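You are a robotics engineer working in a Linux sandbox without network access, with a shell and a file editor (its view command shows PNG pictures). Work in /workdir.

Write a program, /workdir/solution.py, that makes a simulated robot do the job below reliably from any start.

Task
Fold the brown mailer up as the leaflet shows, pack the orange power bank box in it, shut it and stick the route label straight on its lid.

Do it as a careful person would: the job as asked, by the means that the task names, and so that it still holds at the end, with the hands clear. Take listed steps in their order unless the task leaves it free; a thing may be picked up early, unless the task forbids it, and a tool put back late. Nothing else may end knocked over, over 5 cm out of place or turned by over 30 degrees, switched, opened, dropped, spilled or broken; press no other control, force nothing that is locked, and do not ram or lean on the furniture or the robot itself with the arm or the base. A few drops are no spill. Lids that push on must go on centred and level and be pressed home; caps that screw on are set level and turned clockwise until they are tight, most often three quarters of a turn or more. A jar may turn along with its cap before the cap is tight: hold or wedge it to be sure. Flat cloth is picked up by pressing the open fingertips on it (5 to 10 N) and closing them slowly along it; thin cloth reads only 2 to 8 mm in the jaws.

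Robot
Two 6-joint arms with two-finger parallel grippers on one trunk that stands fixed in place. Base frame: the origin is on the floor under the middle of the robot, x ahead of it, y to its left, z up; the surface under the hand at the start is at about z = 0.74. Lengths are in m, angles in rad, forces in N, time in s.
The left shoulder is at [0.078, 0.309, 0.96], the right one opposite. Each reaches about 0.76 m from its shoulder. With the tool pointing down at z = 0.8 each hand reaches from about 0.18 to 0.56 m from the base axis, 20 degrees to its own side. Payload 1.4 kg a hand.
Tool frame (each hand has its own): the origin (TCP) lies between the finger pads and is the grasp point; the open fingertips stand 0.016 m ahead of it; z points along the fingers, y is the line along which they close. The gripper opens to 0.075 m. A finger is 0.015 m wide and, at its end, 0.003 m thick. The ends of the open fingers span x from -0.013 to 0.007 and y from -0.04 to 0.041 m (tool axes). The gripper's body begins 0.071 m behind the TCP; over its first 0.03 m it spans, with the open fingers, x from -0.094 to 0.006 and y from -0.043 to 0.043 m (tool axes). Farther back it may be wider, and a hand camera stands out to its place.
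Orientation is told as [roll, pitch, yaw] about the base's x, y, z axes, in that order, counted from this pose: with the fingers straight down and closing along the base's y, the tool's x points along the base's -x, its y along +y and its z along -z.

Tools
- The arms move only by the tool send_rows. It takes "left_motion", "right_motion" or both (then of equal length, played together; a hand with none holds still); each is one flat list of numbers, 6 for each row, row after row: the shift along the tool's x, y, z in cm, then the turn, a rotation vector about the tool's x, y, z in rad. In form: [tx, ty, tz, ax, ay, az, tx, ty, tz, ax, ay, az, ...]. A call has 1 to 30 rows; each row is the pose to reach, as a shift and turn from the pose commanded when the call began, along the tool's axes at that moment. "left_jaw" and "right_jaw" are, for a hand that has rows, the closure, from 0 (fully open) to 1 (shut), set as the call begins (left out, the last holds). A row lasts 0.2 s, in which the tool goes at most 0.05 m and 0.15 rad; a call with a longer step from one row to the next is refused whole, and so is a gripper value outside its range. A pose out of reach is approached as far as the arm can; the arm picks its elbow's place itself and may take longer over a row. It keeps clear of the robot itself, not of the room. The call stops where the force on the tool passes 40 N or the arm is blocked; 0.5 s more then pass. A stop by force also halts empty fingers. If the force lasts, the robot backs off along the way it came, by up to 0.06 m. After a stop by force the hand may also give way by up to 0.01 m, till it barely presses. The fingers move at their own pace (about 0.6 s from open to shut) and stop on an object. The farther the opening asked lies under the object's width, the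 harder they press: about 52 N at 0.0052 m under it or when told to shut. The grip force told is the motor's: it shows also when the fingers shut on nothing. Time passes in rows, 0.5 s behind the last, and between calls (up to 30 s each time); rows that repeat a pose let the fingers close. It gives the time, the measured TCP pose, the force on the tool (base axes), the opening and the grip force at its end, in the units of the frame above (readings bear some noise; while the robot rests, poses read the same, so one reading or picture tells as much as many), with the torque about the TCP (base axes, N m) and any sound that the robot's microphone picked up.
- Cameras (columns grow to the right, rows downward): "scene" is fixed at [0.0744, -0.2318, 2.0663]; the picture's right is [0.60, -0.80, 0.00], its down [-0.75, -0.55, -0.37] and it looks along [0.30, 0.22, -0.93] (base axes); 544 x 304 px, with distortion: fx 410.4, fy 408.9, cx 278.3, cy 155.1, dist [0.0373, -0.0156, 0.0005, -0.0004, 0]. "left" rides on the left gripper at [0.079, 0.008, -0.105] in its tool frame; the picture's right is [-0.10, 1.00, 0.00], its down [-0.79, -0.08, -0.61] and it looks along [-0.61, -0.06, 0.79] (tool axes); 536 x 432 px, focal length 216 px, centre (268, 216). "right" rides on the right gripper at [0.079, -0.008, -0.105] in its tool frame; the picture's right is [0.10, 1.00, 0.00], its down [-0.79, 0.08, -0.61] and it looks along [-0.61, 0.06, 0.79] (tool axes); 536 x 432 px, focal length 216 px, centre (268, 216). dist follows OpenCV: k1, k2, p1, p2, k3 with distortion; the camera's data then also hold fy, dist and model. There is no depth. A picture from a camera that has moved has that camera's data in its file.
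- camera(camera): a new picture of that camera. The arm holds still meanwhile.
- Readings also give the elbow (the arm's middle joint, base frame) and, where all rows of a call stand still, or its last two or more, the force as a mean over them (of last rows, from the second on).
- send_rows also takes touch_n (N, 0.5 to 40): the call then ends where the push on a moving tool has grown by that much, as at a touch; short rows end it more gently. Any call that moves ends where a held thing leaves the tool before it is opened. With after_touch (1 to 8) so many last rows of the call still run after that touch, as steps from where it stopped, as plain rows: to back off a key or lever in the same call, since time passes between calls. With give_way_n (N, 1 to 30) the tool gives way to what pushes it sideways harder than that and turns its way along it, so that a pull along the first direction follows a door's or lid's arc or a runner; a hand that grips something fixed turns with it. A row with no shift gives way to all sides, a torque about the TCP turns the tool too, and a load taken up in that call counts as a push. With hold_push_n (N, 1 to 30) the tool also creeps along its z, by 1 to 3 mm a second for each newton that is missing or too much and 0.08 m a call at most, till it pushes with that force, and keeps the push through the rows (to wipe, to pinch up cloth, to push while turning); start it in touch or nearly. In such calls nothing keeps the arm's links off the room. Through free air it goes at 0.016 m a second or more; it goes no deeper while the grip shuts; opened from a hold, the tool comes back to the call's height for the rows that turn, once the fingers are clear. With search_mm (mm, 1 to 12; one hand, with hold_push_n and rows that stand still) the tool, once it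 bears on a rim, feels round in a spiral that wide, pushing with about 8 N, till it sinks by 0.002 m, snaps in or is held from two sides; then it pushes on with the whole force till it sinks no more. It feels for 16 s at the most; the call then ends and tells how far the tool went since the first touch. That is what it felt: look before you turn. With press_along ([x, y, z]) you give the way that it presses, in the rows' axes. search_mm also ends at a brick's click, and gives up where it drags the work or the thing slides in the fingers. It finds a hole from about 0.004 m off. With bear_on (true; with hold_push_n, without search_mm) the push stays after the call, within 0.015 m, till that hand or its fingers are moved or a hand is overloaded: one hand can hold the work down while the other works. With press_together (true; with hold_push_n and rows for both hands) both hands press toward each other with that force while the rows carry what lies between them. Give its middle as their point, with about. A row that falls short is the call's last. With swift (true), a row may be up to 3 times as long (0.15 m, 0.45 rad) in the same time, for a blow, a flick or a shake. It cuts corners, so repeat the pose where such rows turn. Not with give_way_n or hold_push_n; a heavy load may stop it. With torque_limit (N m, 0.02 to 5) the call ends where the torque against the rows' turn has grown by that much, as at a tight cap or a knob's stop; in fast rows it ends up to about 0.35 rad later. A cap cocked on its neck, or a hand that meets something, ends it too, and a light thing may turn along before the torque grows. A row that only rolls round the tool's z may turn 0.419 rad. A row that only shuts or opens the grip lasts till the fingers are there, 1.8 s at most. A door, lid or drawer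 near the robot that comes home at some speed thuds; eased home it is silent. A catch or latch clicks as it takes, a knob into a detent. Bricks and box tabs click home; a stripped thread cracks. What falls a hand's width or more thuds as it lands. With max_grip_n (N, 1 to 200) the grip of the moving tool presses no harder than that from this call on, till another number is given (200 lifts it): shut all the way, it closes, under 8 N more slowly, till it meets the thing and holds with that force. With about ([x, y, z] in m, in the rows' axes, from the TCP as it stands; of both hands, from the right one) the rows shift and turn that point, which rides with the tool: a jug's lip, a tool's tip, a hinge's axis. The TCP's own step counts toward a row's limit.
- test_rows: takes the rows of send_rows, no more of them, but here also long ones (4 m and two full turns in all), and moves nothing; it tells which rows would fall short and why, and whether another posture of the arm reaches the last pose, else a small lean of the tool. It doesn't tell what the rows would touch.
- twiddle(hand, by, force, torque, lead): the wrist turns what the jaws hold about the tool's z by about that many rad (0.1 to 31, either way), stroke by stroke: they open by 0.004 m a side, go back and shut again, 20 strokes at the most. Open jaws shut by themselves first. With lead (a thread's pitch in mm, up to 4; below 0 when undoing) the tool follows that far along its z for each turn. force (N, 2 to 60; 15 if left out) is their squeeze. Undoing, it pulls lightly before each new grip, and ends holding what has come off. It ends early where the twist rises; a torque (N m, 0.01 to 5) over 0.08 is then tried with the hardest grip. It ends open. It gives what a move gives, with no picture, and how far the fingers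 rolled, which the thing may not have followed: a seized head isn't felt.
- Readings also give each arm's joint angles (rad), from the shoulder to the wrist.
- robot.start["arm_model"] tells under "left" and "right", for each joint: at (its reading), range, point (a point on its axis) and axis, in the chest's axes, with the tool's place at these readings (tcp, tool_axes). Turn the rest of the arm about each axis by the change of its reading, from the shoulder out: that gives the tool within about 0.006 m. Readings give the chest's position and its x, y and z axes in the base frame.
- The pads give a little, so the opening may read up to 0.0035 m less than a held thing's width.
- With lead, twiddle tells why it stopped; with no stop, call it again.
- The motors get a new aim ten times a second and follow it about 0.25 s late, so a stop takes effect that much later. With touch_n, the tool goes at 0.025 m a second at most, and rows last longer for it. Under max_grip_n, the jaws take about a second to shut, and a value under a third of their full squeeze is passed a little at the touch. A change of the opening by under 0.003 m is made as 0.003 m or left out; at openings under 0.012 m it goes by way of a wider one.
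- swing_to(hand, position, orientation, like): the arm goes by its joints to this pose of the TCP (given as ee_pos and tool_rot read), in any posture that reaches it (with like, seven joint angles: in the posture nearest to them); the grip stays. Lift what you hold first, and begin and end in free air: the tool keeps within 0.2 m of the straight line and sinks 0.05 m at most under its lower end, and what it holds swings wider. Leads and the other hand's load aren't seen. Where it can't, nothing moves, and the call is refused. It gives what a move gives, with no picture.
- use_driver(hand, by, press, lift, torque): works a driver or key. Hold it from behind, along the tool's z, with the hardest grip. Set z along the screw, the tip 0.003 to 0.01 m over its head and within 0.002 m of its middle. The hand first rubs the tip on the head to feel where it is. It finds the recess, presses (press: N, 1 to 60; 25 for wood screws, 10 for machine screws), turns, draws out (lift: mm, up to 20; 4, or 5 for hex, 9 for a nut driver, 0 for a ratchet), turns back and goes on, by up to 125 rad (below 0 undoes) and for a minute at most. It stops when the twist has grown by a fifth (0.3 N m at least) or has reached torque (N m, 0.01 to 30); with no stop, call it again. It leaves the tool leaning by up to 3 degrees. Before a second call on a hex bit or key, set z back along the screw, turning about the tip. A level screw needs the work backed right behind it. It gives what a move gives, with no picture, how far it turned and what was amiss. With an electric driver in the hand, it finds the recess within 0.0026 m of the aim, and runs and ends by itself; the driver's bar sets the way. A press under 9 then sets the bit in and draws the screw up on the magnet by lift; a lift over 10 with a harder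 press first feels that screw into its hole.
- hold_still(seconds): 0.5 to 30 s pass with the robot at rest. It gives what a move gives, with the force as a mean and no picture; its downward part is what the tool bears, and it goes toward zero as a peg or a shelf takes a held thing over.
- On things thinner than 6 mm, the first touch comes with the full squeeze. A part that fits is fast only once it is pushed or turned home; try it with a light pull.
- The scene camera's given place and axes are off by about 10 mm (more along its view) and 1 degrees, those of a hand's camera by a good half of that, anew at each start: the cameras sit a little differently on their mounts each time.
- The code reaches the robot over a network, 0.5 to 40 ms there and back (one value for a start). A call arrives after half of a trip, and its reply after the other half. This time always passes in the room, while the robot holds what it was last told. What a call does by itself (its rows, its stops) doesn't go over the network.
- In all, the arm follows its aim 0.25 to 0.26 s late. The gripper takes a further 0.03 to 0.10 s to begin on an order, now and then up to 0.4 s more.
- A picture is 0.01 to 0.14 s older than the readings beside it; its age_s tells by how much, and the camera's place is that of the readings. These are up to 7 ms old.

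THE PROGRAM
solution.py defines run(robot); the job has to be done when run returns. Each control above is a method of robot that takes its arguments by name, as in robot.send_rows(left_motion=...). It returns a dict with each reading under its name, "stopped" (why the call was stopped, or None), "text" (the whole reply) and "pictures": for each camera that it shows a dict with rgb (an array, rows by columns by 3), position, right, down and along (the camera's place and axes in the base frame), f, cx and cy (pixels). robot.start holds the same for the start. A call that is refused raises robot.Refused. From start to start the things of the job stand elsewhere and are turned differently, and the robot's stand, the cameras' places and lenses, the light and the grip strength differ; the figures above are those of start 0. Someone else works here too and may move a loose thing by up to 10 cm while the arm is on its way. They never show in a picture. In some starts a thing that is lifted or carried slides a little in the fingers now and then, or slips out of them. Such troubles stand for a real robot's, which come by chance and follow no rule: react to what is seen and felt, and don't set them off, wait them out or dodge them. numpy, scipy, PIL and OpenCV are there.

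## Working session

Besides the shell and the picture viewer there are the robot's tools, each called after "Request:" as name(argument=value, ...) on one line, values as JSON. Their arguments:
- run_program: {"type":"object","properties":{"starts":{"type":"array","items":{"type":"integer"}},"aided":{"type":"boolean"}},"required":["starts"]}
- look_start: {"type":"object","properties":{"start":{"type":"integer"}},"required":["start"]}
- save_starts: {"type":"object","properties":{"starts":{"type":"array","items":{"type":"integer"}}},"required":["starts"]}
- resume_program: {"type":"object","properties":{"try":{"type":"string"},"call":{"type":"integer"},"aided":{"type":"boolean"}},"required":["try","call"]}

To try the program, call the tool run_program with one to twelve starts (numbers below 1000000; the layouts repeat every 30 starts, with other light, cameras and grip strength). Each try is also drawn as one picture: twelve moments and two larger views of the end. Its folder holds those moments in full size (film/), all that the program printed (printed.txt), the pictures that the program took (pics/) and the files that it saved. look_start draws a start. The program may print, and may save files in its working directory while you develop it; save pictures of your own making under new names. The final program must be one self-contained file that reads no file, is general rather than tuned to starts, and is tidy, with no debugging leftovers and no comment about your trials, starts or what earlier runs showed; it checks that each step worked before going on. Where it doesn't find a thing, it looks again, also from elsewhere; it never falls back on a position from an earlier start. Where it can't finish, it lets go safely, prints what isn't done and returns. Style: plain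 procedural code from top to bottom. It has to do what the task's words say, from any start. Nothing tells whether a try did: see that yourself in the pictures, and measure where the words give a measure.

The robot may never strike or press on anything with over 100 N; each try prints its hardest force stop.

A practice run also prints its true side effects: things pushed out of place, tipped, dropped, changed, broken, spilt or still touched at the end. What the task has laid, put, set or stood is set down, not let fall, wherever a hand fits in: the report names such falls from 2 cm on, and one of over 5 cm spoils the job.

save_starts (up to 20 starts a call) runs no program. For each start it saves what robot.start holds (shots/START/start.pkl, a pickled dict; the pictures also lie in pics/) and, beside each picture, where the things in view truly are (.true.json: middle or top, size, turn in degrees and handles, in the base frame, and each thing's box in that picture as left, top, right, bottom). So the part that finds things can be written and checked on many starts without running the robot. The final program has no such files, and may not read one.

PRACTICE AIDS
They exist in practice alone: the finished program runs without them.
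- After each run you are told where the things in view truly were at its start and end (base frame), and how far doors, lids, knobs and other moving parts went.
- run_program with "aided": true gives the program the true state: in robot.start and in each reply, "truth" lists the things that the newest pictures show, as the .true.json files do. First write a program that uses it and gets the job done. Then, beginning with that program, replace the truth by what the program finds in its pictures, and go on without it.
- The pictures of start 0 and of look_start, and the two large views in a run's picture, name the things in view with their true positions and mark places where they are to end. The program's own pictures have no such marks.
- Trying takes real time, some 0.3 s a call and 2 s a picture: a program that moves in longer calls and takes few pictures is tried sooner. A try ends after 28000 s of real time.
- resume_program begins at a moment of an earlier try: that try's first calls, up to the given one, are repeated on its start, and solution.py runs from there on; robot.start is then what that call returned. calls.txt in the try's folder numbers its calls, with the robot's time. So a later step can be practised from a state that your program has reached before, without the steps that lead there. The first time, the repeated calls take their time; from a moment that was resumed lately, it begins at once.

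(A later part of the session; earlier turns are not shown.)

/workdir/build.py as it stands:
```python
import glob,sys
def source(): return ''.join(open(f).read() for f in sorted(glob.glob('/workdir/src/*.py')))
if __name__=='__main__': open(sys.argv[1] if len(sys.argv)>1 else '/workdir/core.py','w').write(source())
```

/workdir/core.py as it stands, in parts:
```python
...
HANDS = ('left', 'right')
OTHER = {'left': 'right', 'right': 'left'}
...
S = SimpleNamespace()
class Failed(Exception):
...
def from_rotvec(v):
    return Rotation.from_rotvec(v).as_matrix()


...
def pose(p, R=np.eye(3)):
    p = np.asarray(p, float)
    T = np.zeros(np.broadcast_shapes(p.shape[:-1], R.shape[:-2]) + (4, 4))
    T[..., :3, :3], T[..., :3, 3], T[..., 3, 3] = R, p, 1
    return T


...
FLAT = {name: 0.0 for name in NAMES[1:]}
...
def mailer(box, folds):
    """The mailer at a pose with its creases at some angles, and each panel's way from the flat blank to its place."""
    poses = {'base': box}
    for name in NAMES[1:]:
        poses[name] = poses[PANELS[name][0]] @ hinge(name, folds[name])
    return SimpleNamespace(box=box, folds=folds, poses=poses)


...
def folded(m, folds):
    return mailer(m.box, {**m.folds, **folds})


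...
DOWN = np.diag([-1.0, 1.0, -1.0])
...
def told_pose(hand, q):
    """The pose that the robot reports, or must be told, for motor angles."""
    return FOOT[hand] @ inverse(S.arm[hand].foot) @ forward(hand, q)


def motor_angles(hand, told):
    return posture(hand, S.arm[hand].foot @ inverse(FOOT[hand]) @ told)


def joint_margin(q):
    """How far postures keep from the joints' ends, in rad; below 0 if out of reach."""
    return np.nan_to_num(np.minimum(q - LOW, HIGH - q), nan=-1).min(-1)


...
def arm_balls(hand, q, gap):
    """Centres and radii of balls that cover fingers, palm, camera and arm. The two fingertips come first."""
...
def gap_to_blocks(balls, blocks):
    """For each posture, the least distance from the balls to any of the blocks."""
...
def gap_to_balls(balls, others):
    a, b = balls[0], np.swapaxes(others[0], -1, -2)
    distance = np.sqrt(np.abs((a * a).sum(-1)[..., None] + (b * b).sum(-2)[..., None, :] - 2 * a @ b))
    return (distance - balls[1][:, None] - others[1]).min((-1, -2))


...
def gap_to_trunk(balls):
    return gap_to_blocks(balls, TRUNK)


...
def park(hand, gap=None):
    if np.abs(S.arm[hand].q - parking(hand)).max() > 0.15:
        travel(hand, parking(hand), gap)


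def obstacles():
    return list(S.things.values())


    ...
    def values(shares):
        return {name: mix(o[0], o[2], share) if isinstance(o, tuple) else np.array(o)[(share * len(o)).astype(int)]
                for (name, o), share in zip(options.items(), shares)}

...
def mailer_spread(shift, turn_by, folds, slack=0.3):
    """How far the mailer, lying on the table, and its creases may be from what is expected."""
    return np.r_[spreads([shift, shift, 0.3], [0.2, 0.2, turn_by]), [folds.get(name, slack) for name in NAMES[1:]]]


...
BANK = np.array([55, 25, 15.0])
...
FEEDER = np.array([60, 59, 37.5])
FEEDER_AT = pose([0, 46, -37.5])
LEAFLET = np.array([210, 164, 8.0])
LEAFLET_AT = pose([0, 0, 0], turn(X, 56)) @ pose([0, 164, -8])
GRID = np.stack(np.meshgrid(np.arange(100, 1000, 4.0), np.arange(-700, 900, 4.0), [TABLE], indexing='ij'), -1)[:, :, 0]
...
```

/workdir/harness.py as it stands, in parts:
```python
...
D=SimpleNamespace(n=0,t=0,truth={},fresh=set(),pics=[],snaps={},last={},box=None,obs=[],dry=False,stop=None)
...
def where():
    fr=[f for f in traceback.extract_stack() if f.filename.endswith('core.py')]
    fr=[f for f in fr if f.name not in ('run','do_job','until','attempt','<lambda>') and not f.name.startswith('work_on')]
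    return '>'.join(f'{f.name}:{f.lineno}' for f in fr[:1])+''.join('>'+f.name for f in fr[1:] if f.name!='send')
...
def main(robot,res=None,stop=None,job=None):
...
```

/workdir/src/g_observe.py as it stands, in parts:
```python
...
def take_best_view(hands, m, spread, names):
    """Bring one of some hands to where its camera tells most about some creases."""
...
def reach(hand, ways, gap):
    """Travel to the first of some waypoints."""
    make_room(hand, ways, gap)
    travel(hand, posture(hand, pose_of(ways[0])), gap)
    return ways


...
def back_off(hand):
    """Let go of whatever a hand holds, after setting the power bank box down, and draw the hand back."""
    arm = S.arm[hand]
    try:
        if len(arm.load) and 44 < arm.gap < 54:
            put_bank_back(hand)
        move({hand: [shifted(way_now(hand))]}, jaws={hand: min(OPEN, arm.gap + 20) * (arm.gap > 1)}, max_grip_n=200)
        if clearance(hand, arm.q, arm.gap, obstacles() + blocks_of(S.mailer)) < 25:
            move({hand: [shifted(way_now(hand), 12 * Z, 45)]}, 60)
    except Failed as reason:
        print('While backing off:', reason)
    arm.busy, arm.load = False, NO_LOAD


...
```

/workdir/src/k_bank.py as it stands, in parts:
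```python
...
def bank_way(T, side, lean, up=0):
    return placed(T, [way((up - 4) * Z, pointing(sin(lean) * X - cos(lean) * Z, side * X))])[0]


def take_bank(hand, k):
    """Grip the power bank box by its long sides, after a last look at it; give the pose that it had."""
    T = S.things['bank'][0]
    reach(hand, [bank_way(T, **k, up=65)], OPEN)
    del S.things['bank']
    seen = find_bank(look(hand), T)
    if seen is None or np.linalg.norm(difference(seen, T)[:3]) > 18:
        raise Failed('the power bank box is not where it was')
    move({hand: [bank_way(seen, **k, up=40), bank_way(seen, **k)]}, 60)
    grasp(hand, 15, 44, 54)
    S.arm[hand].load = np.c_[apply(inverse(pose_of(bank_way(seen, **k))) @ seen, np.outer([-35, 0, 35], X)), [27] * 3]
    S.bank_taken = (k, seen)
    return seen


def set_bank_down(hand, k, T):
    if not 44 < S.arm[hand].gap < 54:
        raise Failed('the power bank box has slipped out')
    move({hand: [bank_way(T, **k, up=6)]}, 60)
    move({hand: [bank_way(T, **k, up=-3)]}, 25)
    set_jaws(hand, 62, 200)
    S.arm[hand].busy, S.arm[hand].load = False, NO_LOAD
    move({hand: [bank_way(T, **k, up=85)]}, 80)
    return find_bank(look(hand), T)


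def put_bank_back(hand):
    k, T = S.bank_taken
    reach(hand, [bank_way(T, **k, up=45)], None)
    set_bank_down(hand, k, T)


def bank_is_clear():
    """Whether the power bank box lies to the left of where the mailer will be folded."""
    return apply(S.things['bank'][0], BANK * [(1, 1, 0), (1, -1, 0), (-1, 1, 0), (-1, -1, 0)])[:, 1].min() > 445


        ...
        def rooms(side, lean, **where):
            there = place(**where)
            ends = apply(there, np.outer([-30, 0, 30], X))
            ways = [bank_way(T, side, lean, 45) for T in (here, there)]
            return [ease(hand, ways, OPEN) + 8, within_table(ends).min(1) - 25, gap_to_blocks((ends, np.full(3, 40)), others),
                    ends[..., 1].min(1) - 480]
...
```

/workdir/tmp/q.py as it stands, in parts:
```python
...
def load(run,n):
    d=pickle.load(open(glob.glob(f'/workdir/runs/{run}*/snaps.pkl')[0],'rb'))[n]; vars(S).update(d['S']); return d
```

```bash
cd /workdir; python - <<'EOF'
def sub(f,a,b,c=1):
    s=open(f).read(); assert a in s,(f,a); open(f,'w').write(s.replace(a,b,c))
f='src/k_bank.py'
s=open(f).read(); i,j=s.index('def lower_bank'),s.index('def set_bank_down')
s=s[:i]+s[j:]
s=s.replace("    return seen\n\n\ndef set_bank_down","    S.bank_taken = (k, seen)\n    return seen\n\n\ndef set_bank_down")
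s=s.replace('''def bank_is_clear''','''def put_bank_back(hand):
    k, T = S.bank_taken
    reach(hand, [bank_way(T, **k, up=45)], None)
    set_bank_down(hand, k, T)


def bank_is_clear''')
open(f,'w').write(s)
sub('src/g_observe.py','''        if len(arm.load) and 40 < arm.gap < 56:
            lower_bank(hand)
''','''        if len(arm.load) and 44 < arm.gap < 54:
            put_bank_back(hand)
''')
EOF
cat > dry.py <<'EOF'
"""dev only: the whole job against a robot that does as told"""
import sys,os,pickle,json,traceback
os.environ['OMP_NUM_THREADS']='1'
import harness,core
from harness import *
ROOMS=pickle.load(open('/workdir/tmp/rooms.pkl','rb'))
class Mock:
    class Refused(Exception): pass
    def __init__(s,n):
        st=pickle.load(open(f'/workdir/shots/{n}/start.pkl','rb')); st['text']=''
        s.start=st; s.r=dict(st); s.t=0; s.seen={0}; s.gap={h:75 for h in HANDS}; s.last=False
        s.T={h:pose(np.array(st[h+'_ee_pos'])*1e3,Rotation.from_euler('xyz',st[h+'_tool_rot']).as_matrix()@DOWN) for h in HANDS}
    def warn(s,t):
        l=where()
        if l not in s.seen: s.seen.add(l); print('  !',l,t)
    def set(s,h,T):
        s.T[h]=T; q=motor_angles(h,T); o=OTHER[h]
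        if joint_margin(q)<-.006: s.warn(f'range {h} {np.round(q,2).tolist()}'); return
        b=arm_balls(h,q,s.gap[h]); g=gap_to_trunk(b); d=gap_to_balls(b,arm_balls(o,motor_angles(o,s.T[o]),s.gap[o])); e=gap_to_blocks(b,obstacles())
        if g<0 or d<4 or e<-3: s.warn(f'{h} trunk {g:.0f} hands {d:.0f} things {e:.0f}')
        if s.last: T=told_pose(h,S.arm[h].aim); q=S.arm[h].aim
        s.r[h+'_ee_pos']=list(T[:3,3]/1e3); s.r[h+'_tool_rot']=list(Rotation.from_matrix(T[:3,:3]@DOWN).as_euler('xyz')); s.r[h+'_joint angles']=list(np.insert(q,2,0))
        s.r[h+'_finger_gap']=s.gap[h]/1e3
    def swing_to(s,hand,position,orientation,like=None): s.set(hand,pose(np.array(position)*1e3,Rotation.from_euler('xyz',orientation).as_matrix()@DOWN)); return s.out(2)
    def out(s,t): s.t+=t; s.r['t']=s.t; return dict(s.r)
    def send_rows(s,**k):
        T0=dict(s.T); R={h:np.reshape(k[h+'_motion'],(-1,6)) for h in HANDS if h+'_motion' in k}; n=len(next(iter(R.values()))); w=where()
        assert all(np.isfinite(r).all() for r in R.values()),w
        for h in R:
            if h+'_jaw' in k: s.gap[h]=max((1-k[h+'_jaw'])*75,0 if 'grasp' not in w else 49 if 'bank' in w else 9 if 'seize_side' in w else 2)
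        s.r['text']='heard: click' if 'roll_side' in w else ''
        for i in range(n):
            s.last=i==n-1
            for h in R: s.set(h,T0[h]@pose(R[h][i,:3]*10,from_rotvec(R[h][i,3:])))
        return s.out(n*.2+.5)
    def hold_still(s,seconds): return s.out(seconds)
def dry(n):
    r=ROOMS[n]; os.makedirs(f'/workdir/tmp/dry/{n}',exist_ok=True); os.chdir(f'/workdir/tmp/dry/{n}'); open('log.txt','w')
    def calibrate():
        for h in HANDS: park(h)
        S.table=r['table']; S.edges=GRID[S.table].min(0)[:2],GRID[S.table].max(0)[:2]
        S.things=dict(leaflet=(r['leaflet']@LEAFLET_AT,LEAFLET),feeder=(r['label']@FEEDER_AT,FEEDER),bank=(r['bank'],BANK)); S.mailer=mailer(r['box'],FLAT)
    def observe(folds=None,shift=2.5,eyes=()):
        folds=folds or {}; m=S.mailer=folded(S.mailer,{k:a for k,(a,_) in folds.items()}); doubts={k:d for k,(_,d) in folds.items()}
        if eyes: take_best_view(eyes,m,mailer_spread(2.5,1,doubts),[k for k in folds if doubts[k]>4])
    core.calibrate=calibrate; core.observe=observe; core.look=lambda c:None; core.find_bank=lambda v,T=None:r['bank'] if T is None else T; core.find_label=lambda v,T,s:T
    m=Mock(n); main(m)
    print(n,' '.join(''.join(w[:2] for w in l.split()[2].split('_'))+(l.split()[3] if '(' in l.split()[3] else '') for l in open('log.txt') if l.startswith('==') and 'carry' in l or 'shove' in l and l.startswith('==')),'low:',[l.split()[1] for l in open('log.txt') if l.startswith('    plan') and int(l.split()[1])<8],'t=%.0f calls=%d cpu=%.0f'%(m.t,D.n,time.process_time()))
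if __name__=='__main__': dry(int(sys.argv[1]))
EOF
python build.py; timeout 500 python dry.py 22
```

```text
100 carry_by_front went wrong: the left hand cannot reach its goal
103 carry_by_front went wrong: the left hand cannot reach its goal
106 carry_by_front went wrong: the left hand cannot reach its goal
109 carry_by_front went wrong: the left hand cannot reach its goal
112 carry_by_front went wrong: the left hand cannot reach its goal
115 carry_by_front went wrong: the left hand cannot reach its goal
118 carry_by_front went wrong: the left hand cannot reach its goal
121 carry_by_front went wrong: the left hand cannot reach its goal
124 carry_by_front went wrong: the left hand cannot reach its goal
127 carry_by_front went wrong: the left hand cannot reach its goal
130 carry_by_front went wrong: the left hand cannot reach its goal
133 carry_by_front went wrong: the left hand cannot reach its goal
136 carry_by_front went wrong: the left hand cannot reach its goal
139 carry_by_front went wrong: the left hand cannot reach its goal
142 carry_by_front went wrong: the left hand cannot reach its goal
145 carry_by_front went wrong: the left hand cannot reach its goal
148 Not done: a side wall is not rolled in
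22 cabyfr(410,60,0) cabyfr(410,20,-85) cabyfr(410,20,-85) cabyfr(410,20,-85) cabyfr(410,20,-85) cabyfr(410,20,-85) cabyfr(410,20,-85) cabyfr(410,20,-85) cabyfr(410,20,-85) cabyfr(410,20,-85) cabyfr(410,20,-85) cabyfr(410,20,-85) cabyfr(410,20,-85) cabyfr(410,20,-85) cabyfr(410,20,-85) cabyfr(410,20,-85) cabyfr(410,20,-85) low: [] t=266 calls=152 cpu=33
```

```bash
cd /workdir; ls; wc -l src/*.py harness.py dry.py build.py
```

```text
__pycache__
an1.py
an10.py
an11.py
an12.py
an2.py
an3.py
an4.py
an5.py
an6.py
an7.py
an8.py
an9.py
build.py
core.py
dev0.py
dev1.py
dev2.py
dry.py
half.npy
harness.py
kin.py
old
ops.py
pics
runs
sheet.py
shots
solution.py
src
start0
t1.py
t2.py
t3.py
t4.py
t5.py
t6.py
t7.py
tmp
   207 src/a_geometry.py
   151 src/b_arm.py
   306 src/c_motion.py
   323 src/d_vision.py
    94 src/e_room.py
   153 src/f_calibrate.py
   183 src/g_observe.py
   231 src/h_carry.py
   153 src/i_walls.py
   207 src/j_sides.py
    97 src/k_bank.py
   188 src/l_lid.py
   102 src/m_label.py
    50 src/n_run.py
   113 harness.py
    49 dry.py
     3 build.py
  2610 total
```

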